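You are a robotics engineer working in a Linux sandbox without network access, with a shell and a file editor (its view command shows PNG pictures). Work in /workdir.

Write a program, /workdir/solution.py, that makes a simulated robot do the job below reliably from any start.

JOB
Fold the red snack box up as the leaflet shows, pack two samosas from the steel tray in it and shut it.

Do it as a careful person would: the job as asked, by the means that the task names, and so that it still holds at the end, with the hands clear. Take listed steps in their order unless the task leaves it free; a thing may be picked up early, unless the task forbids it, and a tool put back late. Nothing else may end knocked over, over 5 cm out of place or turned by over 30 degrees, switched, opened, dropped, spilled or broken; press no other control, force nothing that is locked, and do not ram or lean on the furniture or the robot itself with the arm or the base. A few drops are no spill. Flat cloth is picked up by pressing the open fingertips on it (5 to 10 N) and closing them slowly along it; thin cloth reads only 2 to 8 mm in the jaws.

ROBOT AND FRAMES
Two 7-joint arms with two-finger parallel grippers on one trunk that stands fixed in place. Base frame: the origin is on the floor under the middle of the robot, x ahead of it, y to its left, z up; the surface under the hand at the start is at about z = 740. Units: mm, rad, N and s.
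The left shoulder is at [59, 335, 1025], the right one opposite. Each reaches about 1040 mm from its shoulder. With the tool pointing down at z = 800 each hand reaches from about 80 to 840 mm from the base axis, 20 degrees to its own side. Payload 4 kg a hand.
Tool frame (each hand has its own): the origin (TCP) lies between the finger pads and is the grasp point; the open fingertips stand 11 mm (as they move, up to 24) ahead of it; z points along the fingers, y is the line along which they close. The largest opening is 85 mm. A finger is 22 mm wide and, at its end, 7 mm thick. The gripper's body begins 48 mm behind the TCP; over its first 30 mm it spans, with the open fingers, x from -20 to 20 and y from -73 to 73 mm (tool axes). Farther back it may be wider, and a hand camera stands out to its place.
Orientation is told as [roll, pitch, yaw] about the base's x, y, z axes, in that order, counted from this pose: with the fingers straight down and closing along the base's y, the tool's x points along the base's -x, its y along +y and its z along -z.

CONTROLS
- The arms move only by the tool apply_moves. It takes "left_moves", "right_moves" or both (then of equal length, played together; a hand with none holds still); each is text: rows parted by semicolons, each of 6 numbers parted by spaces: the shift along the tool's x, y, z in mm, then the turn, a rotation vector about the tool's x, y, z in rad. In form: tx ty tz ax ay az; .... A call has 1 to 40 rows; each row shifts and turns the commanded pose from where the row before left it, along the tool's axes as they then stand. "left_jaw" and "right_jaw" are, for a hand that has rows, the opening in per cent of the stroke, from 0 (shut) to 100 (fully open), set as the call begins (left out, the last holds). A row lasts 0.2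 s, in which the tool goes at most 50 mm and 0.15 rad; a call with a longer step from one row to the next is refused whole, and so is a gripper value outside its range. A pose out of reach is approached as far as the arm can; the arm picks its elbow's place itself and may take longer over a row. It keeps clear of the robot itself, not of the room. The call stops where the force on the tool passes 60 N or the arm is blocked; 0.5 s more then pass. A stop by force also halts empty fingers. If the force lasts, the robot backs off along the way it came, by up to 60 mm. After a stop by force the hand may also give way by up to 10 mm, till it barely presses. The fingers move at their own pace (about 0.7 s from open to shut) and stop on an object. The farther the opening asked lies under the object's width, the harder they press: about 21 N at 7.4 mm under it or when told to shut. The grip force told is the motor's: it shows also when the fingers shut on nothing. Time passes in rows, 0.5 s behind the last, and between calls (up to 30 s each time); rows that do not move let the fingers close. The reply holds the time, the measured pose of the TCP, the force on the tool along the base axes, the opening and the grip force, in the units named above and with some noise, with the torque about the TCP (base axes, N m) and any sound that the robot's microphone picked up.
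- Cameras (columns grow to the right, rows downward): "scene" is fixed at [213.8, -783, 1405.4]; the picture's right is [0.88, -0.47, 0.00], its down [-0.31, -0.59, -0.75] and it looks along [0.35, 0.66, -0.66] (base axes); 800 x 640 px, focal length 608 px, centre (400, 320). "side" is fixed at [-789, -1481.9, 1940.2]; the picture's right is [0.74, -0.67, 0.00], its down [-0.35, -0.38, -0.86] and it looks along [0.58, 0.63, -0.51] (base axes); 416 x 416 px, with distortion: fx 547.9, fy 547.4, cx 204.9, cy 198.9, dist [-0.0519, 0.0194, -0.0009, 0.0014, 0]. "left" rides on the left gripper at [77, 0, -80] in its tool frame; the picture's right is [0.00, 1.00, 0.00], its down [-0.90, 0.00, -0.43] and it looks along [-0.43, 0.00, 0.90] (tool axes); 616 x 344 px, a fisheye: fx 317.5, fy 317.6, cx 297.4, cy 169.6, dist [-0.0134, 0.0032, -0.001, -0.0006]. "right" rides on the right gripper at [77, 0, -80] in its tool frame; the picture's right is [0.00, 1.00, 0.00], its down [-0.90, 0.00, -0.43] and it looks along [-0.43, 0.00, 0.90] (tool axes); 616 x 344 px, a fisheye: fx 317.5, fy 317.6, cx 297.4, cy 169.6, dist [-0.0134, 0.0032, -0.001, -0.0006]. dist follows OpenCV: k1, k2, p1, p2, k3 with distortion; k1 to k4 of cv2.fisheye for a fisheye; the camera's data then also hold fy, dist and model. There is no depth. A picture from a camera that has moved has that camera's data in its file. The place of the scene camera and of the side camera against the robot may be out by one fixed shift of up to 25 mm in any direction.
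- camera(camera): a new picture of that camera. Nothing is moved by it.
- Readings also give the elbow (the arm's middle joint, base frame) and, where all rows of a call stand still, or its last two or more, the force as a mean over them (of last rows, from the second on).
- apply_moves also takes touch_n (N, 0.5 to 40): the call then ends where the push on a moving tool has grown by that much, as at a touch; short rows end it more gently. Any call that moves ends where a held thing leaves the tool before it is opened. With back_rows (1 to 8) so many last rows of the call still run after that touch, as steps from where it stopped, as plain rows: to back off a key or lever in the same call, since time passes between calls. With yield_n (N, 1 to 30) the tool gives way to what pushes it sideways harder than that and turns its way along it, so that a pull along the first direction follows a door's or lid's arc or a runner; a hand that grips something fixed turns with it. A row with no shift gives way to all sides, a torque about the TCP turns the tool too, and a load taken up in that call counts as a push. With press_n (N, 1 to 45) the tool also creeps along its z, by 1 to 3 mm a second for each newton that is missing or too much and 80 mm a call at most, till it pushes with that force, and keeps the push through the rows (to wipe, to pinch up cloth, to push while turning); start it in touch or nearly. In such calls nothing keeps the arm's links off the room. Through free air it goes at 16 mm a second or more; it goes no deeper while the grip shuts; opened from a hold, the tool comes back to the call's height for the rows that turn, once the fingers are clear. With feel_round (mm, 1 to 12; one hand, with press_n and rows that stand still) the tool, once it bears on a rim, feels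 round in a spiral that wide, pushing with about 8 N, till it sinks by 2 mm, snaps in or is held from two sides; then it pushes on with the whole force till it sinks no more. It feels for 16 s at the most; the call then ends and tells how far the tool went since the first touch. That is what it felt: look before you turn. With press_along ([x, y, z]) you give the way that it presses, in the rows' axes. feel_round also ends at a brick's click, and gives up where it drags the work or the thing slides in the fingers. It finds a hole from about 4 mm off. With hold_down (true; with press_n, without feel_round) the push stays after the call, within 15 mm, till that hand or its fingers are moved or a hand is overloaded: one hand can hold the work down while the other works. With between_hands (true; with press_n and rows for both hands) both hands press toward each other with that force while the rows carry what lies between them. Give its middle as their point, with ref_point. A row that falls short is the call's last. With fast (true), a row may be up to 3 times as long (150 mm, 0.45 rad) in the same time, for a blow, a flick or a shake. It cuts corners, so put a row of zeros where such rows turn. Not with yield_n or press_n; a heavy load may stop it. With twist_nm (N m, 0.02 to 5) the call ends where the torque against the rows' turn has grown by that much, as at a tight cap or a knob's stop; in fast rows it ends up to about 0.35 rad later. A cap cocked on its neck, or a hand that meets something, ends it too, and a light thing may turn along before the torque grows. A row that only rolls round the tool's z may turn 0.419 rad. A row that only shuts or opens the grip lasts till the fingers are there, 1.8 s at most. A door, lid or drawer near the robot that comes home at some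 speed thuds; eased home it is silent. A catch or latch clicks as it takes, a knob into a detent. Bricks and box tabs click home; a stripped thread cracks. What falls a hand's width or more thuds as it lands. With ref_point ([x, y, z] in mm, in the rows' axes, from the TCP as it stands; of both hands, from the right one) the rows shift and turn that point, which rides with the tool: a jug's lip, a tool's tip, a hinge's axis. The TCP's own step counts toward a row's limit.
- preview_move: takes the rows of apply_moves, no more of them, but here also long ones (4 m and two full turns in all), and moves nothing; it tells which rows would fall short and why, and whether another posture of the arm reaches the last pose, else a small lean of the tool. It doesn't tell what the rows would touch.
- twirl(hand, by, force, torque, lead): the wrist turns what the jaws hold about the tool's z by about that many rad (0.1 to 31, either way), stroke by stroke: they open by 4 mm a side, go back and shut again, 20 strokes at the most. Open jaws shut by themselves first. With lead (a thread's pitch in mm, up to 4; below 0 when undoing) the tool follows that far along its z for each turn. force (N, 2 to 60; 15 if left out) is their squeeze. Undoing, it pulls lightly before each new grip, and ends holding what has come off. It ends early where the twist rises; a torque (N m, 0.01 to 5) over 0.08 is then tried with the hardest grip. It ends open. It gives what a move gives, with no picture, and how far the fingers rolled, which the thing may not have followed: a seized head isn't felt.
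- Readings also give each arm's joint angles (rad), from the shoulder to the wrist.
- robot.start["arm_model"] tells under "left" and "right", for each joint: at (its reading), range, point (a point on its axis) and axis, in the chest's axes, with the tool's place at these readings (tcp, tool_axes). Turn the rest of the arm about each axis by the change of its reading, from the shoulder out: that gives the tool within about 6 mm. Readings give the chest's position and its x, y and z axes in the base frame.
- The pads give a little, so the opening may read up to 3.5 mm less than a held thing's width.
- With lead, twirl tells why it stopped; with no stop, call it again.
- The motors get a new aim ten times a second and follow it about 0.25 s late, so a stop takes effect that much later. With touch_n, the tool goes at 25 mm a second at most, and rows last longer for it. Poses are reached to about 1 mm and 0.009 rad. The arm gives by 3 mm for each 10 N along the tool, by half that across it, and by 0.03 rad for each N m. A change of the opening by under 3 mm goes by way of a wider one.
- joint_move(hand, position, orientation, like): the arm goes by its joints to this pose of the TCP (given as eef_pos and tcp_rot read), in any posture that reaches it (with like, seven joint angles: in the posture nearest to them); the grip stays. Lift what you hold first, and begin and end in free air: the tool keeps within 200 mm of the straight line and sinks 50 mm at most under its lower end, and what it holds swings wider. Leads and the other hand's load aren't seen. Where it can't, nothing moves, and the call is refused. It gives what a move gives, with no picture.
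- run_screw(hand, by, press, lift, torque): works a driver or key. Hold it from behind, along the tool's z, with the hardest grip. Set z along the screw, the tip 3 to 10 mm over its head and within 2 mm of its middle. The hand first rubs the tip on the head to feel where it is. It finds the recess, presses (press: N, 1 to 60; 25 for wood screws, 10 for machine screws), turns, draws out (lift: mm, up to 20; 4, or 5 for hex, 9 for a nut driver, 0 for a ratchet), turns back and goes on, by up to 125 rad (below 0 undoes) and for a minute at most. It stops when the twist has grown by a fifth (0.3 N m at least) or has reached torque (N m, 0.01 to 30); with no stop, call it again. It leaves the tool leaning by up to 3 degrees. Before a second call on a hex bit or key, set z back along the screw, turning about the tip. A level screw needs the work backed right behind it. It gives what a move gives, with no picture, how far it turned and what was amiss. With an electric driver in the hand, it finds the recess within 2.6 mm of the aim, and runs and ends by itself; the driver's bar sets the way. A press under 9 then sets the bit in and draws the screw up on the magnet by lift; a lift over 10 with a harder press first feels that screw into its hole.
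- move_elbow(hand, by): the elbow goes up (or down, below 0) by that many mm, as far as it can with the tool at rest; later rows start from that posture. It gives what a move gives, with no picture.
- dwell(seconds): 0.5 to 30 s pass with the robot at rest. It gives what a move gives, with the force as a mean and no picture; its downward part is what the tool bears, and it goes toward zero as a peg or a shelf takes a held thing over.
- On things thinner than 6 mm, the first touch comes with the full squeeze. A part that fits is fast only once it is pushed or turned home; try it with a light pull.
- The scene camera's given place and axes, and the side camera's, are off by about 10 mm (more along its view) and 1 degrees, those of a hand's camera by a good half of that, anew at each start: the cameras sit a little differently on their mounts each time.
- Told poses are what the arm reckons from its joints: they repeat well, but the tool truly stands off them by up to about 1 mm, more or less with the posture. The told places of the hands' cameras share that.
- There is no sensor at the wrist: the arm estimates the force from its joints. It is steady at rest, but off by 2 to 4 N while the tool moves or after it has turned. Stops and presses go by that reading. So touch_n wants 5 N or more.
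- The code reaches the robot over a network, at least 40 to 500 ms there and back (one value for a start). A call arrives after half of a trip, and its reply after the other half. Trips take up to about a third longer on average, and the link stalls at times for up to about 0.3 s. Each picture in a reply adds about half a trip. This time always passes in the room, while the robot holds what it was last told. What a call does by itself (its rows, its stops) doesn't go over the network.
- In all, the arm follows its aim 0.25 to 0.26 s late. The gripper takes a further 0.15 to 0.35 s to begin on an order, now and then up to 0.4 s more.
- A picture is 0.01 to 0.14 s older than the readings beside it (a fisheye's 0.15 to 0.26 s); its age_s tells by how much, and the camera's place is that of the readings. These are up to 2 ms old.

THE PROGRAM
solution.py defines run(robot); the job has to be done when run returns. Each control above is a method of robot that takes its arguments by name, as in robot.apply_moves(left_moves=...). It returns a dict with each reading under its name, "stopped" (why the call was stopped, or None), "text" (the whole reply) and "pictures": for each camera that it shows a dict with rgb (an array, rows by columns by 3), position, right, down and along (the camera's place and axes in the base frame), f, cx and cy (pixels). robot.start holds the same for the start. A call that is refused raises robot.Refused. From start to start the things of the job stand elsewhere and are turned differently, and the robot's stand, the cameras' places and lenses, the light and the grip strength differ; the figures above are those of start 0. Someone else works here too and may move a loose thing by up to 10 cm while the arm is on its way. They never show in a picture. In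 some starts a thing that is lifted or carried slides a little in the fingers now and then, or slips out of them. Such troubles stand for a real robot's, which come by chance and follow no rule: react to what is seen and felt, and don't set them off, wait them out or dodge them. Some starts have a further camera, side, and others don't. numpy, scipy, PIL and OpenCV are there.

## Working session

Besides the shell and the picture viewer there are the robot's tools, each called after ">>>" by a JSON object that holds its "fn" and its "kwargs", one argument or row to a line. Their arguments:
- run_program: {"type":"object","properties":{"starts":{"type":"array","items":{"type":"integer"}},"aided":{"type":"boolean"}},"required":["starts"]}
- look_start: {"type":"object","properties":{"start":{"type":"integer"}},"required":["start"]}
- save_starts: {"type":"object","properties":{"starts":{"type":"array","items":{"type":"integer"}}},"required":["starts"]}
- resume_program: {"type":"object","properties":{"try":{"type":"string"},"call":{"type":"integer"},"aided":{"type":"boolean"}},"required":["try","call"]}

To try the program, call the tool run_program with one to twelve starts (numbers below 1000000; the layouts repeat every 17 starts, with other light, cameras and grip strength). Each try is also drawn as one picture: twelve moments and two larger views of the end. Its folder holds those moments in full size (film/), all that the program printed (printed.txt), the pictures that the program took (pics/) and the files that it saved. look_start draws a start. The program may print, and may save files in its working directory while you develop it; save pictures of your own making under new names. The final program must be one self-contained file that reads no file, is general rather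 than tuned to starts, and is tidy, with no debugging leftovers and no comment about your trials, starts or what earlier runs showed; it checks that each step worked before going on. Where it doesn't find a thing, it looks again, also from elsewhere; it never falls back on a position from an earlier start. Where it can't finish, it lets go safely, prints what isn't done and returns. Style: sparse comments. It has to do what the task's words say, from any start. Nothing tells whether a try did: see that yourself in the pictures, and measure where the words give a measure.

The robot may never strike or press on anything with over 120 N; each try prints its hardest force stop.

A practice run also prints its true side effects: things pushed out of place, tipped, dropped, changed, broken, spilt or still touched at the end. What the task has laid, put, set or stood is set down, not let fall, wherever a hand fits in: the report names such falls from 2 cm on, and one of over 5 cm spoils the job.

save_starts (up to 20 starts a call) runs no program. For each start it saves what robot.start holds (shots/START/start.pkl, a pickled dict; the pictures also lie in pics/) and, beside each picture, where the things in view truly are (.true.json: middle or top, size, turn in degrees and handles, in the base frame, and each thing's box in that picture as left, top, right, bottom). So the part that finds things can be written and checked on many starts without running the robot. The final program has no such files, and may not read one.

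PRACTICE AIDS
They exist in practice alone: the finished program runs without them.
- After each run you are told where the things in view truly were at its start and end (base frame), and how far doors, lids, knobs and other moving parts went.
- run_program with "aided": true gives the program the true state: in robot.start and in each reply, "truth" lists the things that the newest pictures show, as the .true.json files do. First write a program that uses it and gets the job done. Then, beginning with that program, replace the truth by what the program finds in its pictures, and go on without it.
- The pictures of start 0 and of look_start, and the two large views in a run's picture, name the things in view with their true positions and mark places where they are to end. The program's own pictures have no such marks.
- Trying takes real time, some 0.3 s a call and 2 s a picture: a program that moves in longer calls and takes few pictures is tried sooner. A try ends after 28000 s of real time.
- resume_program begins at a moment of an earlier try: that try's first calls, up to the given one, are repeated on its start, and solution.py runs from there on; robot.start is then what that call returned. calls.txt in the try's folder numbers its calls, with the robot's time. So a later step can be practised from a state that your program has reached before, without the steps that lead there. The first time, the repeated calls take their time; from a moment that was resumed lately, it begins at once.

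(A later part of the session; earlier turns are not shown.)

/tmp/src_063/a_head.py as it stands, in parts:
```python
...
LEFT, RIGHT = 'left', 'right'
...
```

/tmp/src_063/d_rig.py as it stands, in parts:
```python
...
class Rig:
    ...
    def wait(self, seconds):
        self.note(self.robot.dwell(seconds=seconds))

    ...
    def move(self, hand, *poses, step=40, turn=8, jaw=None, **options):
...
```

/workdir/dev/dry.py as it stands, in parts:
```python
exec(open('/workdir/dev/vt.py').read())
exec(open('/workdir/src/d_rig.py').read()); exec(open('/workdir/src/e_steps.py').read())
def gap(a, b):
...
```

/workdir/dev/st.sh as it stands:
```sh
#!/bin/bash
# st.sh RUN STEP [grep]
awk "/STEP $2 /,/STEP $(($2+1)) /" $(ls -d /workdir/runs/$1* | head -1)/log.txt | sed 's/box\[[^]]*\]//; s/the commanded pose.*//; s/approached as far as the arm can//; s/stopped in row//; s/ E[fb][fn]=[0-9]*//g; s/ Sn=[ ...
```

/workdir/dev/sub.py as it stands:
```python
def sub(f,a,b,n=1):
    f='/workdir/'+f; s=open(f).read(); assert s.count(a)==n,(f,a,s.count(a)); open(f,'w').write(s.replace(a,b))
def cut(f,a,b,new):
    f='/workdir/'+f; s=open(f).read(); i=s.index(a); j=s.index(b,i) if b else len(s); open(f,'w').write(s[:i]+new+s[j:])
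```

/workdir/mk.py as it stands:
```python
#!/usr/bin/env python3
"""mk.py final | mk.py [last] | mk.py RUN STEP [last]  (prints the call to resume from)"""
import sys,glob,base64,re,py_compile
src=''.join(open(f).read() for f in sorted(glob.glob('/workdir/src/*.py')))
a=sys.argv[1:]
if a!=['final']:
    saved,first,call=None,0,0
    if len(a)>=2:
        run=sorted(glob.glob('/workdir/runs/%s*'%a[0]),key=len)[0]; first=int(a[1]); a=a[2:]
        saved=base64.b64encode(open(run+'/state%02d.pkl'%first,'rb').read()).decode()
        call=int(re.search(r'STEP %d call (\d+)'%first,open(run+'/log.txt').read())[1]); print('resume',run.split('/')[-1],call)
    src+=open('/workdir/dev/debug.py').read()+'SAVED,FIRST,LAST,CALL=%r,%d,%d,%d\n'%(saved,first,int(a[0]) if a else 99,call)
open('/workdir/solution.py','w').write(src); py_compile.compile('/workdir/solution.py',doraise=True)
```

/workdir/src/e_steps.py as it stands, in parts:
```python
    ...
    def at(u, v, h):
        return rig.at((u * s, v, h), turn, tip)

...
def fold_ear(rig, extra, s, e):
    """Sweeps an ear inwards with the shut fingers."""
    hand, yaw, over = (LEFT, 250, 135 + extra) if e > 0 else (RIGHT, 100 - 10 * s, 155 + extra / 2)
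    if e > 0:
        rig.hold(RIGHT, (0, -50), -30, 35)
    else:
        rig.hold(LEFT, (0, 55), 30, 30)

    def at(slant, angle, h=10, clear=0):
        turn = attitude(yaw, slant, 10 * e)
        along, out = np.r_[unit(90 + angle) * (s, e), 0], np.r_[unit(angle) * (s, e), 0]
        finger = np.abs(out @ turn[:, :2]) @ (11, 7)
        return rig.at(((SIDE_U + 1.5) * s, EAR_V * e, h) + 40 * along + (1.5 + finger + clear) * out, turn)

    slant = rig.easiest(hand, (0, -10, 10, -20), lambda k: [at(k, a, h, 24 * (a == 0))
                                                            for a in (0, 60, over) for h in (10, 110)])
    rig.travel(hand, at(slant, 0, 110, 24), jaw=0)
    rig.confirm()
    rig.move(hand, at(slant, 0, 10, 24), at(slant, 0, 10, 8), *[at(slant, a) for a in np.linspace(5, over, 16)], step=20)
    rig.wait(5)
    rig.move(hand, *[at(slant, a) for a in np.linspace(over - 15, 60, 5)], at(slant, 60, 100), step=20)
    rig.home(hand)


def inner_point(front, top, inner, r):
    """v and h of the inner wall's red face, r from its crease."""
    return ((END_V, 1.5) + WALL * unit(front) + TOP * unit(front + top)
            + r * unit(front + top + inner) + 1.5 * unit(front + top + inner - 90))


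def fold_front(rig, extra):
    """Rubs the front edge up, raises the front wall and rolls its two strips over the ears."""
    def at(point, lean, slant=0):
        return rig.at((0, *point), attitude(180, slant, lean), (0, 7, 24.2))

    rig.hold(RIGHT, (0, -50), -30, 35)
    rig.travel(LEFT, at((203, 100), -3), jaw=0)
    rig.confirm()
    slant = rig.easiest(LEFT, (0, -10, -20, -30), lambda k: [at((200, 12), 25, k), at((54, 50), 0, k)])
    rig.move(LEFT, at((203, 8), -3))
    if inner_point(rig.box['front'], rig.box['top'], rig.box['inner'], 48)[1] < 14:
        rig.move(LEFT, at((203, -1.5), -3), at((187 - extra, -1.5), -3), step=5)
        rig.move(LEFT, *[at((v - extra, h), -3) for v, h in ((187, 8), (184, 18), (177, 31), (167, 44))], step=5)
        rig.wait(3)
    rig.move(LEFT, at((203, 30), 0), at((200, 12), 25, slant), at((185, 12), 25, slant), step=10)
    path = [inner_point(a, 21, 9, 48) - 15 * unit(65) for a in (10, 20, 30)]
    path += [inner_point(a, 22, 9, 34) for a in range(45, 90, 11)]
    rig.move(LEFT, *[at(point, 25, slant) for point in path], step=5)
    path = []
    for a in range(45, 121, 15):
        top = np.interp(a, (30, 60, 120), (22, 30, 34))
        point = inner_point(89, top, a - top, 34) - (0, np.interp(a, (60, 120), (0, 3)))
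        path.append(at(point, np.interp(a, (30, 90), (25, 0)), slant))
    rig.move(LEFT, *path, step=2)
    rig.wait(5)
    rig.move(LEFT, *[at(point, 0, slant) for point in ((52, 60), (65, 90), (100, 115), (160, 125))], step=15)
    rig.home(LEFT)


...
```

```bash
cd /workdir && for r in 061_start6 062_start6; do echo == $r; dev/st.sh $r 7 120 | cut -c1-120; done
```

```text
== 061_start6
STEP 7 call 181 lock the front wall t=419
182 lock_front:852 l[-48. 187. 111.] F[ 0. -1. -0.] o54   
LOOK #185  err[-2.  -0.5  0.1] Sf=82(81) F=49 T=36(53) I=26(7) sup 0.75/168
186 lock_front:854 l[-48. 178.  59.] F[ 1. -1.  0.] o54   
187 lock_front:855 l[-47.  78.  51.] F[-0.  4.  3.] o54 Sf=80 F=86 T=62 I=8  
188 lock_front:861 l[-48.  75.  46.] F[-1.  0.  3.] o52 Sf=83 F=90 T=67 I=11  
189 lock_front:861 l[-48.  75.  41.] F[-0.  2.  2.] o46 Sf=87 F=89 T=80 I=13  
190 lock_front:861 l[-48.  76.  38.] F[-0. -1.  4.] o53 Sf=88 F=87 T=86  
191 lock_front:861 l[-48.  77.  33.] F[-0.  2.  7.] o38 Sf=90 F=88 T=97 I=18  
192 lock_front:861 l[-48.  79.  30.] F[0. 2. 6.] o33 I=30  
193 lock_front:861 l[-47.  82.  27.] F[0. 2. 8.] o25 I=48  
194 lock_front:861 l[-47.  85.  24.] F[-1.  0.  8.] o20 I=61  
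195 lock_front:861 l[-47.  85.  23.] F[-0. -4.  9.] o20 T=96 I=63  
196 lock_front:862 l[-47.  85.  24.] F[-2.  0. 14.] o19   
198 lock_front:866 r[72. 86. 70.] F[2. 1. 2.] o0 T=93 I=68  
199 lock_front:867 r[72. 84. 51.] F[-2.  2. 22.] o0 T=91 I=70  
200 lock_front:869 l[-47.  86.  25.] F[ 2. -0. -1.] o18 T=91 I=71  
201 lock_front:869 l[-47.  86.  25.] F[2. 0. 0.] o18 I=72  
202 lock_front:869 l[-47.  86.  25.] F[ 2.  1. -1.] o18   
203 lock_front:869 l[-47.  86.  25.] F[1. 1. 1.] o18 I=73  
204 lock_front:869 l[-47.  86.  25.] F[2. 1. 2.] o18   
205 lock_front:872 r[ 82.  62. 109.] F[ 0.  3. -1.] o0   
207 lock_front:874 l[-48.  86.  28.] F[1. 0. 2.] o50 Sf=89 F=86 T=76 I=57  
LOOK #216 * err[-1.9 -1.3  0. ] Sf=82 F=49 T=59 I=42 sup 0.95/754
RETRY 7
221 lock_front:852 l[-48. 188. 110.] F[ 1. -0.  0.] o54   
LOOK #224  err[-1.4 -0.6  0. ] Sf=82 F=48(51) T=59 I=43 sup 0.85/198
225 lock_front:854 l[-49. 178.  59.] F[0. 0. 1.] o54   
226 lock_front:855 l[-49.  78.  52.] F[0. 6. 3.] o55 Sf=80 F=85 T=48 I=40  
227 lock_front:861 l[-50.  81.  44.] F[-1.  8.  0.] o58 F=67 T=42 I=60  
228 lock_front:861 l[-51.  80.  39.] F[-1.  8. -1.] o52 Sf=85 T=32 I=81  
229 lock_front:861 l[-51.  80.  36.] F[-1.  6.  1.] o49 Sf=88 F=68 T=28 I=91  
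230 lock_front:861 l[-51.  79.  35.] F[-2.  6.  7.] o47 Sf=90 F=71 T=14 I=107  
231 lock_front:861 l[-51.  78.  33.] F[-4.  4. 10.] o46 F=73 T=6 I=116  
232 lock_front:861 l[-51.  77.  32.] F[-4. -0.  9.] o46 Sf=91 F=76 I=117  
233 lock_front:861 l[-51.  77.  31.] F[-3. -3. 10.] o46 F=76  
234 lock_front:861 l[-51.  76.  31.] F[-4. -8. 14.] o45 T=3 I=119  
235 lock_front:862 l[-50.  78.  27.] F[-2. -8.  9.] o48 F=78 T=6 I=117  
RETREAT <run_path>.Blocked: the inner wall jams
236 retreat:1315 l[-52.  79.  38.] F[0. 1. 1.] o85 Sf=82 F=55 T=22 I=69  
237 retreat:1316 l[-62.  89.  88.] F[ 1. -1. -0.] o85 F=51  
LOOK #248 * err[-1.7 -0.9 -0.1] Sf=82(80)(81) F=48 T=29(22) I=60(68) sup 0.92/690
RETRY 7
253 lock_front:852 l[-49. 188. 110.] F[0. 0. 1.] o54   
LOOK #256  err[-0.8  0.9  0. ] Sf=82(80)(81) F=48 T=32(22) I=61(68) sup 0.83/189
257 lock_front:854 l[-48. 178.  60.] F[ 1. -0.  1.] o54   
258 lock_front:855 l[-48.  76.  52.] F[-2.  4.  2.] o55 Sf=79 F=86  
259 lock_front:861 l[-48.  75.  45.] F[0. 4. 0.] o51 F=85 T=24  
260 lock_front:861 l[-48.  74.  42.] F[0. 2. 2.] o45 Sf=80 F=88 T=21 I=80  
261 lock_front:861 l[-48.  75.  38.] F[ 2.  0. -0.] o41 Sf=82 T=29 I=83   2 (left hand): the held thing left the tool; 
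262 lock_front:861 l[-48.  75.  37.] F[-0. -1.  2.] o42 T=32 I=82  
263 lock_front:861 l[-48.  75.  33.] F[ 2. -1.  0.] o38 Sf=83 F=88 T=33 I=89   2 (left hand): the held thing left the to
264 lock_front:861 l[-48.  76.  33.] F[ 1. -2.  2.] o38 T=34  
265 lock_front:861 l[-48.  77.  31.] F[0. 1. 5.] o34 Sf=84 I=98  
266 lock_front:861 l[-48.  79.  28.] F[-1. -1.  7.] o28 Sf=85 T=37 I=104  
267 lock_front:861 l[-48.  82.  26.] F[-1. -2. 10.] o23 Sf=86 T=43 I=110  
268 lock_front:861 l[-48.  86.  21.] F[ 1. -3.  4.] o14 Sf=88 F=90 T=56 I=114  
269 lock_front:862 l[-48.  88.  18.] F[ 0. -2.  4.] o9 T=63 I=116  
271 lock_front:866 r[72. 85. 69.] F[ 0. -0.  0.] o0   
272 lock_front:867 r[73. 85. 53.] F[-7. -2. 36.] o0 B=-1 T=65 I=115  tilt1 
273 lock_front:869 l[-47.  89.  18.] F[ 0.  1. -1.] o14 Sf=89 F=90 T=91 I=90  tilt1 heard: click, click 
274 lock_front:872 r[ 83.  62. 101.] F[1. 1. 0.] o0 B=-0 T=90  
276 lock_front:874 l[-47.  89.  21.] F[ 0.  1. -1.] o50   
LOOK #286 * err[-2.2 -1.2  0.1] Sf=89(93) F=88 T=90 I=93(90) sup 0.95/841
STEP 8 call 286 raise the back wall t=634
== 062_start6
STEP 7 call 181 lock the front wall t=420
182 lock_front:872 l[-48. 183. 106.] F[-1. -0.  0.] o54   
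LOOK #185  err[-1.7 -0.1  0. ] Sf=82(81) F=49 T=35(53) I=25(7) sup 0.78/170
186 lock_front:874 l[-48. 171.  48.] F[ 1. -1.  1.] o54   
187 lock_front:875 l[-48.  77.  51.] F[0. 5. 3.] o54 Sf=80 I=9 F=85 T=62  
188 pinch:856 l[-48.  74.  47.] F[0. 1. 4.] o51 Sf=82 I=11 F=90 T=64  
189 pinch:856 l[-48.  74.  44.] F[2. 0. 3.] o48 Sf=86 I=13 F=90 T=73  
190 pinch:856 l[-48.  75.  39.] F[1. 1. 2.] o44 Sf=89 I=12 F=90 T=87  
191 pinch:856 l[-49.  75.  34.] F[-2. -1.  3.] o40 Sf=90 I=15 F=89 T=96  
192 pinch:856 l[-47.  77.  31.] F[ 1. -1.  2.] o35 I=26 T=96   2 (left hand): the held thing left the tool; 
193 pinch:856 l[-47.  78.  31.] F[0. 1. 6.] o34 I=27 T=97  
194 pinch:856 l[-48.  79.  29.] F[1. 1. 1.] o30 I=37   2 (left hand): the held thing left the tool; 
195 pinch:856 l[-47.  79.  28.] F[ 1.  2. -1.] o29 I=41 T=96   2 (left hand): the held thing left the tool; 
196 pinch:856 l[-47.  79.  28.] F[0. 3. 5.] o29   
197 pinch:856 l[-48.  83.  24.] F[1. 2. 6.] o20 I=60 T=97  
198 pinch:856 l[-48.  84.  24.] F[ 1. -1.  8.] o19 I=62 F=89  
199 shut:860 l[-48.  84.  25.] F[-2.  2. 13.] o19   
200 pinch:856 l[-49.  79.  26.] F[-1. -0. -2.] o31 Sf=89 I=56 F=87 T=83  
201 pinch:856 l[-48.  76.  35.] F[ 0.  2. -2.] o42 Sf=86 I=45 F=86 T=69  
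202 pinch:856 l[-48.  86.  37.] F[-0. -5.  1.] o42 I=52 F=85 T=66  
203 pinch:856 l[-48.  86.  34.] F[ 1. -6.  1.] o38 I=61 F=86 T=67  
204 pinch:856 l[-48.  87.  30.] F[ 2. -6.  2.] o34 Sf=88 I=70 F=87 T=73  
205 pinch:856 l[-48.  90.  26.] F[ 2. -5.  0.] o28 I=76 F=88 T=83  
206 lock_front:881 l[-48.  90.  26.] F[ 2. -6.  0.] o28 T=84  
207 pinch:856 l[-49.  83.  32.] F[ 0. -1.  0.] o38 I=53 F=86 T=75  
208 pinch:856 l[-48.  77.  31.] F[-2.  3.  1.] o37 Sf=88 I=52 F=88 T=73  
209 pinch:856 l[-49.  81.  27.] F[-0.  3.  4.] o28 I=66 T=76  
210 pinch:856 l[-48.  83.  24.] F[ 0. -1.  1.] o21 Sf=89 I=71 T=85   2 (left hand): the held thing left the tool; 
211 pinch:856 l[-48.  83.  24.] F[ 0. -0.  3.] o23 I=69  
212 pinch:856 l[-48.  85.  22.] F[ 1. -3.  5.] o18 I=78 T=86  
213 shut:860 l[-48.  85.  23.] F[-2.  1.  9.] o18 I=80 T=85  
RETREAT <run_path>.Blocked: the inner wall jams
214 retreat:1335 l[-50.  86.  29.] F[-1. -2.  1.] o63 Sf=88 I=66 F=84 T=64  
215 retreat:1336 l[-60.  88.  82.] F[ 0.  0. -1.] o62 Sf=82 I=49 F=51 T=57  
LOOK #226 * err[-1.8 -1.2  0.1] Sf=82(81)(81) F=49 T=46(57) I=63(49) sup 0.93/750
RETRY 7
231 lock_front:872 l[-49. 184. 116.] F[ 1. -1.  0.] o42   
LOOK #234  err[-2.2 -0.4  0.2] Sf=81(80)(81) F=50 T=45(57) I=63(49) sup 0.85/175
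235 lock_front:874 l[-47. 149.  61.] F[ 1. -1.  0.] o42   
236 lock_front:875 l[-46.  76.  40.] F[1. 4. 8.] o45 Sf=90 F=85 T=56  
237 pinch:856 l[-46.  74.  39.] F[-1.  3. 12.] o43 Sf=92 I=68 F=90 T=39  
238 pinch:856 l[-46.  74.  41.] F[-3.  2. 22.] o40 I=85 F=91 T=23  
239 pinch:856 l[-46.  74.  42.] F[-5.  2. 26.] o39 I=87 T=22  
240 pinch:856 l[-46.  74.  42.] F[-7.  0. 28.] o38 I=93 T=17  
241 pinch:856 l[-46.  75.  42.] F[-7. -4. 34.] o37 I=95 F=90  
242 shut:860 l[-46.  76.  44.] F[-9. -2. 38.] o35 I=106 T=6  
243 pinch:856 l[-46.  77.  42.] F[-4.  4. 28.] o35 I=101 F=89 T=13  
244 pinch:856 l[-47.  77.  34.] F[-1.  2.  1.] o42 Sf=85 I=77 F=84 T=43  
245 pinch:856 l[-47.  86.  37.] F[ 1. -6.  4.] o42   
246 pinch:856 l[-47.  86.  34.] F[ 1. -5.  3.] o38 Sf=86 I=88 F=85  
247 pinch:856 l[-48.  88.  29.] F[ 1. -6.  1.] o37 Sf=88 I=91 F=86 T=52  
248 pinch:856 l[-47.  93.  26.] F[ 1. -5. -0.] o39 I=92 F=88 T=62  
249 lock_front:881 l[-48.  92.  24.] F[ 1. -5. -0.] o28 I=101 F=89 T=63  
250 pinch:856 l[-48.  83.  31.] F[2. 0. 1.] o37 I=76 F=84 T=57  
251 pinch:856 l[-47.  79.  30.] F[1. 3. 1.] o37 I=75 T=55  
252 pinch:856 l[-47.  79.  26.] F[2. 2. 3.] o32 Sf=86 I=82 F=87 T=57  
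253 pinch:856 l[-47.  84.  24.] F[0. 2. 4.] o21 I=100 F=89  
254 pinch:856 l[-47.  86.  19.] F[ 3. -1. -0.] o16 Sf=88 I=103 T=66   3 (left hand): the held thing left the tool; 
255 pinch:856 l[-47.  86.  19.] F[ 2.  1. -1.] o15 I=105  
256 shut:860 l[-48.  89.  19.] F[2. 4. 2.] o9 I=110 F=90 T=70  
258 lock_front:886 r[71. 85. 70.] F[1. 3. 1.] o0   
259 lock_front:887 r[72. 85. 53.] F[-6. -1. 33.] o0 I=109 T=71  
260 lock_front:889 l[-48.  88.  18.] F[-1.  1. -1.] o13 Sf=89 I=89 T=90  tilt1 heard: click, click 
261 lock_front:892 r[ 83.  62. 106.] F[1. 3. 0.] o0 B=-0  
263 lock_front:894 l[-48.  88.  21.] F[ 1. -1. -0.] o50   
LOOK #272 * err[-2.2 -0.9  0.3] Sf=89 F=88 T=91 I=92(89) sup 0.96/852
END 272 {'B': -0.1, 'Ebn': 93.1, 'Ebf': 87.7, 'Sn': 89.2, 'Sf': 89.2, 'I': 89.0, 'Lid': 0.0, 'F': 89.4, 'Efn': 89.6, 'Ef
```

```bash
cd /workdir && for r in 061_start9 061_start15; do echo == $r; dev/st.sh $r 7 120 | cut -c1-120; done; for r in runs/06[01]_*; do echo $r $(awk '/STEP 6 /,/STEP 7 /' $r/log.txt | grep -E 'fold_front' | sed -n '4p;6p;8p;10p' | grep -oE ' (T|I)=-?[0-9]+' | tr -d '\n'); done
```

```text
== 061_start9
STEP 7 call 181 lock the front wall t=384
182 lock_front:852 l[-48. 188. 110.] F[ 0.  2. -1.] o54   
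LOOK #185  err[-0.9 -0.4 -0. ] Sf=82(81)(90) F=49 T=22 I=49(46) sup 0.77/160
186 lock_front:854 l[-48. 179.  60.] F[ 2.  2. -1.] o54   
187 lock_front:855 l[-47.  77.  51.] F[ 1.  5. -0.] o54 F=87 T=22 I=51 Sf=78  
188 lock_front:861 l[-47.  74.  46.] F[ 2.  2. -1.] o50 F=90 T=24 I=61  
189 lock_front:861 l[-47.  74.  43.] F[2. 2. 0.] o47 F=91 T=25 I=70 Sf=80  
190 lock_front:861 l[-47.  74.  41.] F[-0.  2.  6.] o42 T=24 I=78 Sf=80  
191 lock_front:861 l[-47.  75.  39.] F[ 0.  1. 10.] o39 F=90 I=87 Sf=81  
192 lock_front:861 l[-47.  77.  37.] F[-2.  0. 12.] o35 F=89 T=24 I=97 Sf=82  
193 lock_front:861 l[-47.  79.  34.] F[-2.  1. 14.] o31 T=26 I=104 Sf=83  
194 lock_front:861 l[-47.  80.  33.] F[-1. -2. 14.] o27 T=28 I=109  
195 lock_front:861 l[-47.  82.  32.] F[-2. -1. 17.] o23 T=32 I=113 Sf=85  
196 lock_front:862 l[-47.  85.  30.] F[-3.  1. 16.] o17 T=44 I=117 Sf=87  
198 lock_front:866 r[73. 85. 70.] F[3. 0. 0.] o0 T=59 I=120  
199 lock_front:867 r[72. 84. 54.] F[-5. -2. 26.] o0 T=60 I=119  
200 lock_front:869 l[-46.  87.  26.] F[ 0.  0. -1.] o13 F=89 T=73 I=99  
201 lock_front:869 l[-46.  87.  26.] F[-1. -0. -1.] o9 F=90 T=70 I=110  
202 lock_front:869 l[-46.  87.  26.] F[-0. -1. -1.] o13 T=83 I=96  heard: click, click 
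203 lock_front:872 r[ 82.  62. 107.] F[1. 1. 1.] o0   
205 lock_front:874 l[-47.  87.  29.] F[ 0. -1. -1.] o50   
LOOK #214 * err[-1.  -1.8 -0.1] Sf=89(90) F=88 T=89(83) I=95 sup 0.89/699
STEP 8 call 214 raise the back wall t=446
== 061_start15
STEP 7 call 168 lock the front wall t=434
169 lock_front:852 l[-49. 188. 110.] F[-0.  0. -0.] o54   
LOOK #172  err[ 0.3 -0.1 -0.2] Sf=83(81)(82)(94) F=51 T=21(25) I=29 sup 0.75/154
173 lock_front:854 l[-48. 178.  60.] F[1. 0. 0.] o54   
174 lock_front:855 l[-48.  76.  51.] F[0. 2. 1.] o54 Sf=79 F=91 T=32 I=35  
175 lock_front:861 l[-49.  77.  48.] F[-1.  1.  2.] o66 Sf=80 T=35 I=39  
176 lock_front:861 l[-48.  73.  44.] F[0. 1. 3.] o47 Sf=82 T=42 I=50   3 (left hand): the held thing left the tool; 
177 lock_front:861 l[-48.  73.  42.] F[0. 2. 4.] o47 F=91 T=44  
178 lock_front:861 l[-48.  73.  39.] F[-0.  1.  6.] o43 T=41 I=65  
179 lock_front:861 l[-47.  75.  36.] F[-1.  3.  2.] o39 F=89 T=39 I=77   2 (left hand): the held thing left the tool; 
180 lock_front:861 l[-47.  74.  36.] F[-1.  3.  7.] o40 F=90 T=41 I=75  
181 lock_front:861 l[-47.  77.  33.] F[-1.  3.  8.] o35 T=40 I=87  
182 lock_front:861 l[-47.  79.  30.] F[ 1.  3. 10.] o30 F=88 I=96  
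183 lock_front:861 l[-47.  81.  29.] F[-1.  1. 12.] o26 Sf=85 I=105  
184 lock_front:861 l[-47.  84.  25.] F[1. 2. 9.] o19 Sf=86 T=46 I=113  
185 lock_front:862 l[-47.  88.  22.] F[-1.  5.  9.] o9 Sf=88 F=91 T=58 I=121  
187 lock_front:866 r[71. 86. 70.] F[ 1.  2. -1.] o0   
188 lock_front:867 r[72. 85. 55.] F[-4.  0. 30.] o0 T=61 I=118  tilt1 
189 lock_front:869 l[-47.  86.  22.] F[0. 0. 0.] o13 F=90 T=70 I=106  
190 lock_front:869 l[-46.  86.  21.] F[-1.  2. -1.] o9 T=71 I=109  tilt1 
191 lock_front:869 l[-47.  86.  22.] F[-1. -0.  1.] o13 T=83 I=96  heard: click, click 
192 lock_front:872 r[ 81.  62. 108.] F[ 0.  2. -0.] o0   
194 lock_front:874 l[-47.  86.  25.] F[-0.  0.  1.] o50   
LOOK #203 * err[-0.8 -1.  -0.2] Sf=89(94) F=89 T=88(84) I=96 sup 0.96/782
STEP 8 call 203 raise the back wall t=513
runs/060_start0 I=15 T=35 I=3 T=16 I=77 T=38 I=47 T=22
runs/060_start11 I=15 T=33 I=-0 T=14
runs/060_start12 I=15 T=36 I=4 T=18 I=68 T=32 I=46 T=21
runs/060_start15 T=32 I=16 T=14 I=5 T=38 I=58 T=20 I=45
runs/060_start16 I=15 T=34 I=1 T=15 I=14 T=95 I=1 T=55
runs/060_start2 I=15 T=36 I=3 T=17 I=82 T=32 I=49 T=20
runs/060_start3 I=15 T=39 I=0 T=19 I=66 T=38 I=42 T=24
runs/060_start4 T=34 I=15 T=16 I=0 T=39 I=53 T=24 I=34
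runs/060_start6 T=33 I=14 T=16 I=1 T=40 I=52 T=24 I=31
runs/060_start7 T=37 I=14 T=17 I=0 T=34 I=79 T=21 I=47
runs/060_start8 T=36 I=15 T=16 I=-0 T=35 I=63 T=22 I=47
runs/060_start9 T=37 I=16 T=17 I=4 T=43 I=48 T=25 I=28
runs/061_start0 I=14 T=37 I=0 T=16 I=50 T=41 I=31 T=25
runs/061_start15 T=35 I=16 T=17 I=4 T=48 I=44 T=25 I=28
runs/061_start16 I=14 T=38 I=3 T=19 I=48 T=49 I=30 T=32
runs/061_start22 I=17 T=36 I=5 T=16 I=73 I=45 T=22
runs/061_start30 T=34 I=14 T=17 I=3 T=46 I=47 T=26 I=30
runs/061_start6 T=36 I=13 T=16 I=1 T=92 I=18 T=53 I=7
runs/061_start8 T=36 I=18 T=20 I=8 T=25 I=77 T=19 I=51
runs/061_start9 T=39 I=16 T=18 I=3 T=35 I=64 T=20 I=46
```

```bash
cd /workdir && python3 - <<'E'
exec(open('dev/sub.py').read())
cut('src/e_steps.py',"    path += [inner_point(a, 22, 9, 34) for a in range(45, 90, 11)]","    rig.wait(5)\n    rig.move(LEFT, *[at(point, 0, slant) for point in ((52, 60)",
'''    path += [inner_point(a, 33, 9, r) for a, r in ((36, 27), (47, 21), (60, 20), (75, 20), (91, 22))]
    rig.move(LEFT, *[at(point, 25, slant) for point in path], step=5)
    # The top strip now wedges on the ears, so that the inner crease takes the rest of the fold.
    rig.move(LEFT, *[at(inner_point(front, 33, inner, r), lean, slant) for front, inner, r, lean in (
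        (91, 19, 30, 18), (91, 32, 35, 12), (90, 47, 36, 5), (89, 63, 35, 0), (89, 78, 34, 0), (89, 91, 34, 0))], step=2)
''')
E
sed -n '/^def fold_front/,/^def lock_front/p' src/e_steps.py; ./mk.py 061_start6 6 7
```

```text
def fold_front(rig, extra):
    """Rubs the front edge up, raises the front wall and rolls its two strips over the ears."""
    def at(point, lean, slant=0):
        return rig.at((0, *point), attitude(180, slant, lean), (0, 7, 24.2))

    rig.hold(RIGHT, (0, -50), -30, 35)
    rig.travel(LEFT, at((203, 100), -3), jaw=0)
    rig.confirm()
    slant = rig.easiest(LEFT, (0, -10, -20, -30), lambda k: [at((200, 12), 25, k), at((54, 50), 0, k)])
    rig.move(LEFT, at((203, 8), -3))
    if inner_point(rig.box['front'], rig.box['top'], rig.box['inner'], 48)[1] < 14:
        rig.move(LEFT, at((203, -1.5), -3), at((187 - extra, -1.5), -3), step=5)
        rig.move(LEFT, *[at((v - extra, h), -3) for v, h in ((187, 8), (184, 18), (177, 31), (167, 44))], step=5)
        rig.wait(3)
    rig.move(LEFT, at((203, 30), 0), at((200, 12), 25, slant), at((185, 12), 25, slant), step=10)
    path = [inner_point(a, 21, 9, 48) - 15 * unit(65) for a in (10, 20, 30)]
    path += [inner_point(a, 33, 9, r) for a, r in ((36, 27), (47, 21), (60, 20), (75, 20), (91, 22))]
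    rig.move(LEFT, *[at(point, 25, slant) for point in path], step=5)
    # The top strip now wedges on the ears, so that the inner crease takes the rest of the fold.
    rig.move(LEFT, *[at(inner_point(front, 33, inner, r), lean, slant) for front, inner, r, lean in (
        (91, 19, 30, 18), (91, 32, 35, 12), (90, 47, 36, 5), (89, 63, 35, 0), (89, 78, 34, 0), (89, 91, 34, 0))], step=2)
    rig.wait(5)
    rig.move(LEFT, *[at(point, 0, slant) for point in ((52, 60), (65, 90), (100, 115), (160, 125))], step=15)
    rig.home(LEFT)


def lock_front(rig, extra):
resume 061_start6 161
```

>>> {"fn": "resume_program", "kwargs": {
  "try": "061_start6",
  "call": 161,
  "aided": true
}}

```text
start 6: the program ran to its end; ended at 505 s after 67 calls; force stops 0; side effects: none; picture: runs/064_start6/film.png
truly, at the start (base frame, mm): red snack box middle [481.0, -151.0, 741.0], turned 161.0 degrees; samosa middle [358.0, 136.0, 753.0], turned -32.0 degrees; red snack box inside top [480.0, -152.0, 743.0], turned 161.0 degrees; samosa middle [416.0, 195.0, 753.0], turned 128.0 degrees; red snack box left back ear middle [558.0, -299.0, 741.0], turned to 0.0 degrees (shut 90.0, open 0.0); red snack box back wall middle [443.0, -261.0, 741.0], turned to -0.0 degrees (shut 90.0, open 0.0); red snack box left side middle [596.0, -190.0, 741.0], turned to 0.0 degrees (shut 90.0, open 0.0); leaflet middle [757.0, -223.0, 873.0], turned -101.0 degrees; red snack box left lid wing middle [511.0, -405.0, 741.0], turned to 0.0 degrees (shut 90.0, open 0.0); red snack box lid middle [407.0, -366.0, 741.0], turned to 0.0 degrees (shut 90.0, open 0.0); steel tray middle [388.0, 165.0, 745.0], turned -44.0 degrees; red snack box right back ear middle [329.0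, -221.0, 741.0], turned to 0.0 degrees (shut 90.0, open 0.0); red snack box left front ear middle [634.0, -79.0, 741.0], turned to -0.0 degrees (shut 90.0, open 0.0); red snack box front wall middle [519.0, -41.0, 741.0], turned to -0.0 degrees (shut 90.0, open 0.0); red snack box right side middle [366.0, -111.0, 741.0], turned to 0.0 degrees (shut 90.0, open 0.0); red snack box right lid wing middle [301.0, -333.0, 741.0], turned to 0.0 degrees (shut 90.0, open 0.0)
truly, at the end (base frame, mm): red snack box middle [469.0, -151.0, 742.0], turned 170.0 degrees; samosa middle [358.0, 136.0, 753.0], turned -32.0 degrees; red snack box inside top [469.0, -153.0, 743.0], turned 170.0 degrees; samosa middle [416.0, 195.0, 753.0], turned 128.0 degrees; red snack box wall top middle [485.0, -64.0, 790.0], turned to 90.6 degrees (shut 90.0, open 0.0); red snack box front wall middle [485.0, -61.0, 766.0], turned to 89.4 degrees (shut 90.0, open 0.0); red snack box inner wall middle [484.0, -68.0, 766.0], turned to 88.6 degrees (shut 90.0, open 0.0); red snack box right back ear middle [386.0, -225.0, 766.0], turned to 93.0 degrees (shut 90.0, open 0.0); red snack box lid middle [430.0, -375.0, 741.0], turned to 0.0 degrees (shut 90.0, open 0.0); red snack box left front ear middle [551.0, -76.0, 766.0], turned to 89.6 degrees (shut 90.0, open 0.0); red snack box right lid wing middle [320.0, -359.0, 742.0], turned to 0.1 degrees (shut 90.0, open 0.0); red snack box back wall middle [450.0, -266.0, 742.0], turned to -0.1 degrees (shut 90.0, open 0.0); red snack box right side middle [374.0, -135.0, 766.0], turned to 89.2 degrees (shut 90.0, open 0.0); red snack box left back ear middle [522.0, -251.0, 766.0], turned to 87.7 degrees (shut 90.0, open 0.0); red snack box lid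 flap middle [412.0, -480.0, 742.0], turned to 0.0 degrees (shut 90.0, open 0.0); red snack box left lid wing middle [539.0, -397.0, 742.0], turned to 0.0 degrees (shut 90.0, open 0.0)
truly, parts that move: red snack box left back ear turns from 90 (shut) to 0 (open) degrees: 0 at the start, -9.1 to 150.9 on the way, 87.7 at the end; red snack box back wall turns from 90 (shut) to 0 (open) degrees: -0 at the start, -0.7 to 0.3 on the way, -0.1 at the end; red snack box left side turns from 90 (shut) to 0 (open) degrees: 0 at the start, 0 to 138.9 on the way, 89.2 at the end; red snack box left lid wing turns from 90 (shut) to 0 (open) degrees: 0 at the start, 0 to 0.1 on the way, 0 at the end; red snack box lid turns from 90 (shut) to 0 (open) degrees: 0 at the start, -0.4 to 0 on the way, 0 at the end; red snack box right back ear turns from 90 (shut) to 0 (open) degrees: 0 at the start, -10.3 to 159.1 on the way, 93 at the end; red snack box left front ear turns from 90 (shut) to 0 (open) degrees: -0 at the start, -9.1 to 136 on the way, 89.6 at the end; red snack box front wall turns from 90 (shut) to 0 (open) degrees: -0 at the start, -0.1 to 89.9 on the way, 89.4 at the end
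The box is folded, holds two samosas and is shut.
```

```bash
cd /workdir; dev/st.sh 064_start6 6; dev/st.sh 064_start6 7
```

```text
STEP 6 call 161 roll the front wall t=367
162 fold_front:818 l[  0. 210. 100.] F[ 1. -0.  1.] o0   
LOOK #165  err[-1.3 -0.7 -0. ] Sf=79(93) sup 0.92/228
166 fold_front:821 l[ -0. 210.   9.] F[0. 1. 0.] o0   
167 fold_front:823 l[  0. 201.   0.] F[-1. 11.  5.] o0   
168 fold_front:824 l[  0. 178.  45.] F[0. 8. 2.] o0 F=6 T=36 I=14  
169 fold_front:825 l[  0. 178.  45.] F[1. 7. 2.] o0 T=37  
170 fold_front:826 l[ -1. 196.   9.] F[-2. 10.  2.] o0 F=-0 T=16 I=0  
171 fold_front:829 l[ 0. 79. 72.] F[-2.  3.  1.] o0 Sf=78 F=63 T=74 I=9  
172 fold_front:831 l[-0. 60. 50.] F[-2. -3. 16.] o0 Sf=90 F=72 T=90 I=20  
173 fold_front:833 l[-0. 60. 49.] F[-0. -4. 14.] o0 T=86 I=25  
174 fold_front:834 l[ -1. 166. 126.] F[ 1. -1. -0.] o0 Sf=82 F=39 T=48 I=10  
LOOK #181 * err[-1.6 -0.7  0.1] Sf=82(93) F=41 T=25(48) I=31(10) sup 0.86/383
STEP 7 call 181 lock the front wall t=417
STEP 7 call 181 lock the front wall t=417
182 lock_front:869 l[-48. 183. 105.] F[ 1. -0.  0.] o54   
LOOK #185  err[-1.5  0.8  0.1] Sf=82(93) F=40 T=27(48) I=32(10) sup 0.77/164
186 lock_front:871 l[-48. 174.  45.] F[ 0. -1.  1.] o54   
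187 lock_front:872 l[-47.  77.  52.] F[1. 7. 3.] o54 Sf=79 F=83 T=59 I=12  
188 pinch:853 l[-47.  74.  48.] F[1. 2. 2.] o51 Sf=81 F=88 T=62 I=15  
189 pinch:853 l[-48.  74.  46.] F[2. 2. 2.] o49 Sf=84 T=68 I=16   2 (left hand): the held thing left the tool; 
190 pinch:853 l[-48.  73.  44.] F[0. 1. 5.] o49 F=89 I=18  
191 pinch:853 l[-48.  74.  38.] F[-1.  0.  3.] o44 Sf=88 T=82 I=19  
192 pinch:853 l[-48.  76.  35.] F[-1.  1.  2.] o53 F=87 T=88 I=18  
193 pinch:853 l[-48.  78.  32.] F[ 1. -0.  2.] o34 Sf=90 T=97 I=26   2 (left hand): the held thing left the tool; 
194 pinch:853 l[-48.  75.  30.] F[-0. -1.  7.] o37 I=26  
195 pinch:853 l[-48.  80.  27.] F[-1. -1.  5.] o27 I=44  
196 pinch:853 l[-48.  82.  24.] F[ 2. -2.  0.] o22 I=56   2 (left hand): the held thing left the tool; 
197 pinch:853 l[-48.  82.  24.] F[ 1. -2.  3.] o22   
198 pinch:853 l[-47.  83.  22.] F[ 1. -4.  4.] o20 I=63  
199 shut:857 l[-48.  83.  24.] F[-2. -2. 10.] o20 I=64  
200 pinch:853 l[-48.  79.  27.] F[-0. -2. -1.] o30 Sf=89 F=87 T=84 I=54  
201 pinch:853 l[-47.  76.  35.] F[ 2.  1. -1.] o42 Sf=88 F=83 T=72 I=44  
202 pinch:853 l[-48.  86.  37.] F[ 0. -5.  3.] o42 T=69 I=49  
203 pinch:853 l[-48.  85.  36.] F[ 0. -6.  3.] o38 F=83 T=66 I=61  
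204 pinch:853 l[-48.  86.  32.] F[-1. -7.  4.] o34 Sf=89 F=85 T=68 I=70  
205 pinch:853 l[-48.  90.  25.] F[ 1. -7. -0.] o29 F=88 T=75 I=86  
206 lock_front:878 l[-49.  91.  25.] F[ 1. -6.  0.] o28 T=78 I=85  
207 pinch:853 l[-49.  83.  32.] F[-0.  0.  0.] o37 F=85 T=72 I=59  
208 pinch:853 l[-48.  77.  31.] F[0. 3. 1.] o37 F=84 T=70 I=57  
209 pinch:853 l[-48.  80.  27.] F[0. 2. 3.] o28 F=87 T=73 I=70  
210 pinch:853 l[-48.  83.  24.] F[1. 1. 4.] o21 F=88 T=78 I=79  
211 pinch:853 l[-47.  85.  22.] F[ 0. -1.  5.] o16 T=80 I=88  
212 shut:857 l[-48.  85.  23.] F[-0.  1.  8.] o16 T=78 I=90  
214 lock_front:883 r[73. 84. 71.] F[-0.  2.  0.] o0 F=90 T=71 I=109  
215 lock_front:884 r[72. 84. 54.] F[-5.  1. 26.] o0 T=73 I=108  
216 lock_front:886 l[-47.  86.  22.] F[-1.  0. -1.] o13 Sf=89 T=90 I=89  heard: click, click 
217 lock_front:889 r[ 82.  62. 109.] F[-0.  3. -0.] o0   
219 lock_front:891 l[-47.  86.  25.] F[ 1.  0. -1.] o50   
LOOK #228 * err[-2.  -0.8  0. ] Sf=89(93) F=88 T=89 I=94(89) sup 0.95/840
END 228 {'B': -0.1, 'Ebn': 93.0, 'Ebf': 87.7, 'Sn': 89.2, 'Sf': 89.2, 'Lid': 0.0, 'Efn': 89.6, 'Eff': 89.6, 'F': 89.4, '
```

```bash
cd /workdir && python3 - <<'E'
exec(open('dev/sub.py').read())
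cut('src/e_steps.py',"    path += [inner_point(a, 33, 9, r) for a, r in","    rig.wait(5)\n    rig.move(LEFT, *[at(point, 0, slant) for point in ((52, 60)",
'''    path += [inner_point(a, 22, 9, 34) for a in range(45, 101, 11)]
    rig.move(LEFT, *[at(point, 25, slant) for point in path], step=5)
    # The top strip now wedges on the ears, so that the inner crease takes the rest of the fold.
    rig.move(LEFT, *[at(inner_point(91, 35, inner, 38), max(0, 30 - inner / 2), slant)
                     for inner in range(25, 91, 13)], step=2)
''')
sub('src/e_steps.py',"((52, 60), (65, 90), (100, 115), (160, 125))","((48, 60), (62, 92), (100, 115), (160, 125))")
E
./mk.py 061_start6 6 7
```

```text
resume 061_start6 161
```

>>> {"fn": "resume_program", "kwargs": {
  "try": "061_start6",
  "call": 161,
  "aided": true
}}

```text
start 6: the program ran to its end; ended at 489 s after 54 calls; force stops 0; side effects: none; picture: runs/065_start6/film.png
truly, at the start (base frame, mm): red snack box middle [481.0, -151.0, 741.0], turned 161.0 degrees; samosa middle [358.0, 136.0, 753.0], turned -32.0 degrees; red snack box inside top [480.0, -152.0, 743.0], turned 161.0 degrees; samosa middle [416.0, 195.0, 753.0], turned 128.0 degrees; red snack box left back ear middle [558.0, -299.0, 741.0], turned to 0.0 degrees (shut 90.0, open 0.0); red snack box back wall middle [443.0, -261.0, 741.0], turned to -0.0 degrees (shut 90.0, open 0.0); red snack box left side middle [596.0, -190.0, 741.0], turned to 0.0 degrees (shut 90.0, open 0.0); leaflet middle [757.0, -223.0, 873.0], turned -101.0 degrees; red snack box left lid wing middle [511.0, -405.0, 741.0], turned to 0.0 degrees (shut 90.0, open 0.0); red snack box lid middle [407.0, -366.0, 741.0], turned to 0.0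 degrees (shut 90.0, open 0.0); steel tray middle [388.0, 165.0, 745.0], turned -44.0 degrees; red snack box right back ear middle [329.0, -221.0, 741.0], turned to 0.0 degrees (shut 90.0, open 0.0); red snack box left front ear middle [634.0, -79.0, 741.0], turned to -0.0 degrees (shut 90.0, open 0.0); red snack box front wall middle [519.0, -41.0, 741.0], turned to -0.0 degrees (shut 90.0, open 0.0); red snack box right side middle [366.0, -111.0, 741.0], turned to 0.0 degrees (shut 90.0, open 0.0); red snack box right lid wing middle [301.0, -333.0, 741.0], turned to 0.0 degrees (shut 90.0, open 0.0)
truly, at the end (base frame, mm): red snack box middle [471.0, -153.0, 742.0], turned 170.0 degrees; samosa middle [358.0, 136.0, 753.0], turned -32.0 degrees; red snack box inside top [470.0, -154.0, 743.0], turned 170.0 degrees; samosa middle [416.0, 195.0, 753.0], turned 128.0 degrees; red snack box wall top middle [486.0, -66.0, 791.0], turned to 81.2 degrees (shut 90.0, open 0.0); red snack box front wall middle [486.0, -62.0, 766.0], turned to 89.5 degrees (shut 90.0, open 0.0); red snack box inner wall middle [485.0, -69.0, 767.0], turned to 97.9 degrees (shut 90.0, open 0.0); red snack box right back ear middle [387.0, -226.0, 767.0], turned to 93.1 degrees (shut 90.0, open 0.0); red snack box lid middle [432.0, -377.0, 741.0], turned to 0.1 degrees (shut 90.0, open 0.0); red snack box right lid wing middle [322.0, -361.0, 742.0], turned to 0.1 degrees (shut 90.0, open 0.0); red snack box back wall middle [451.0, -267.0, 742.0], turned to -0.1 degrees (shut 90.0, open 0.0); red snack box right side middle [375.0, -136.0, 766.0], turned to 88.8 degrees (shut 90.0, open 0.0); red snack box left back ear middle [524.0, -253.0, 767.0], turned to 87.8 degrees (shut 90.0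, open 0.0); red snack box lid flap middle [414.0, -482.0, 742.0], turned to 0.0 degrees (shut 90.0, open 0.0); red snack box left lid wing middle [541.0, -399.0, 742.0], turned to 0.0 degrees (shut 90.0, open 0.0); red snack box left side middle [566.0, -169.0, 766.0], turned to 88.8 degrees (shut 90.0, open 0.0)
truly, parts that move: red snack box left back ear turns from 90 (shut) to 0 (open) degrees: 0 at the start, 0 to 87.9 on the way, 87.8 at the end; red snack box back wall turns from 90 (shut) to 0 (open) degrees: -0 at the start, -0.8 to 0.3 on the way, -0.1 at the end; red snack box left side turns from 90 (shut) to 0 (open) degrees: 0 at the start, 0 to 88.8 on the way, 88.8 at the end; red snack box left lid wing turns from 90 (shut) to 0 (open) degrees: 0 at the start, 0 to 0 on the way, 0 at the end; red snack box lid turns from 90 (shut) to 0 (open) degrees: 0 at the start, -0.3 to 0.1 on the way, 0.1 at the end; red snack box right back ear turns from 90 (shut) to 0 (open) degrees: 0 at the start, 0 to 93.3 on the way, 93.1 at the end; red snack box left front ear turns from 90 (shut) to 0 (open) degrees: -0 at the start, -0 to 100.4 on the way, 89.6 at the end; red snack box front wall turns from 90 (shut) to 0 (open) degrees: -0 at the start, -0.1 to 91.5 on the way, 89.5 at the end
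The box is folded, holds two samosas and is shut.
```

```bash
cd /workdir; dev/st.sh 065_start6 6; dev/st.sh 065_start6 7
```

```text
STEP 6 call 161 roll the front wall t=367
162 fold_front:818 l[  0. 210. 100.] F[1. 0. 1.] o0   
LOOK #165  err[-1.3 -0.9 -0.1] Sf=79(93) sup 0.93/230
166 fold_front:821 l[  0. 210.   9.] F[-0.  2. -0.] o0   
167 fold_front:823 l[  0. 201.  -0.] F[-2.  9.  4.] o0   
168 fold_front:824 l[  1. 178.  46.] F[0. 9. 3.] o0 F=7 T=34 I=14  
169 fold_front:825 l[  1. 178.  46.] F[0. 8. 2.] o0 T=36  
170 fold_front:826 l[ -0. 196.   9.] F[-2.  7.  3.] o0 F=-0 T=16 I=1  
171 fold_front:829 l[ 0. 65. 82.] F[-0.  2.  3.] o0 Sf=78 F=87 T=40 I=10  
172 fold_front:831 l[ 0. 56. 50.] F[-0. -3. 20.] o0 Sf=83 F=92 T=34 I=67  
173 fold_front:833 l[ 0. 61. 40.] F[ 1. -1.  6.] o0 Sf=85 F=88 T=51 I=76  
174 fold_front:834 l[  0. 167. 128.] F[-0. -1. -0.] o0 Sf=82 F=51 T=27 I=42  
LOOK #181 * err[-1.2 -0.5 -0.1] Sf=82(81) F=51 T=31(27) I=36(42) sup 0.82/321
STEP 7 call 181 lock the front wall t=419
STEP 7 call 181 lock the front wall t=419
182 lock_front:869 l[-49. 184. 107.] F[ 1. -2. -1.] o53   
LOOK #185  err[-1.8  0.2  0.1] Sf=81(81) F=49(51) T=34(27) I=39(42) sup 0.79/168
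186 lock_front:871 l[-47. 168.  50.] F[ 1. -1.  0.] o53   
187 lock_front:872 l[-48.  76.  48.] F[-0.  4.  2.] o54 Sf=79 F=87 T=31 I=49  
188 pinch:853 l[-48.  74.  44.] F[-1.  1.  0.] o50 F=88 T=33 I=59  
189 pinch:853 l[-48.  74.  41.] F[-2.  3.  4.] o50 Sf=81 F=85 T=36 I=67   2 (left hand): the held thing left the tool; 
190 pinch:853 l[-48.  75.  40.] F[1. 1. 1.] o46 F=87 T=38  
191 pinch:853 l[-49.  75.  35.] F[0. 1. 4.] o43 Sf=83 I=78  
192 pinch:853 l[-49.  76.  30.] F[2. 1. 0.] o36 Sf=84 F=88 I=91   2 (left hand): the held thing left the tool; 
193 pinch:853 l[-49.  77.  30.] F[-2.  2.  2.] o36   
194 pinch:853 l[-48.  79.  28.] F[-1.  2.  3.] o30 F=88 I=101  
195 pinch:853 l[-48.  81.  26.] F[-3.  2.  7.] o24 Sf=86 T=42 I=108  
196 pinch:853 l[-48.  84.  24.] F[-2. -1.  8.] o18 Sf=87 T=48 I=114  
197 shut:857 l[-48.  88.  21.] F[-3.  3.  8.] o9 Sf=88 F=91 T=58 I=122  
199 lock_front:883 r[72. 85. 71.] F[2. 1. 2.] o0   
200 lock_front:884 r[72. 85. 55.] F[-4. -0. 27.] o0 T=60 I=119  
201 lock_front:886 l[-46.  86.  20.] F[ 1.  1. -0.] o13 F=90 T=70 I=104  
202 lock_front:886 l[-46.  86.  21.] F[-1.  2. -0.] o9 I=110  
203 lock_front:886 l[-47.  86.  21.] F[ 1.  0. -0.] o13 T=81 I=98  heard: click, click 
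204 lock_front:889 r[ 82.  62. 109.] F[0. 3. 2.] o0   
206 lock_front:891 l[-47.  86.  24.] F[-0. -1.  0.] o50   
LOOK #215 * err[-2.2 -0.8  0.2] Sf=89(93) F=89 T=89(81) I=95(98) sup 0.95/833
END 215 {'B': -0.1, 'Ebn': 93.1, 'Ebf': 87.8, 'Sn': 88.8, 'Sf': 88.8, 'Lid': 0.1, 'Efn': 89.6, 'Eff': 89.6, 'F': 89.5, '
```

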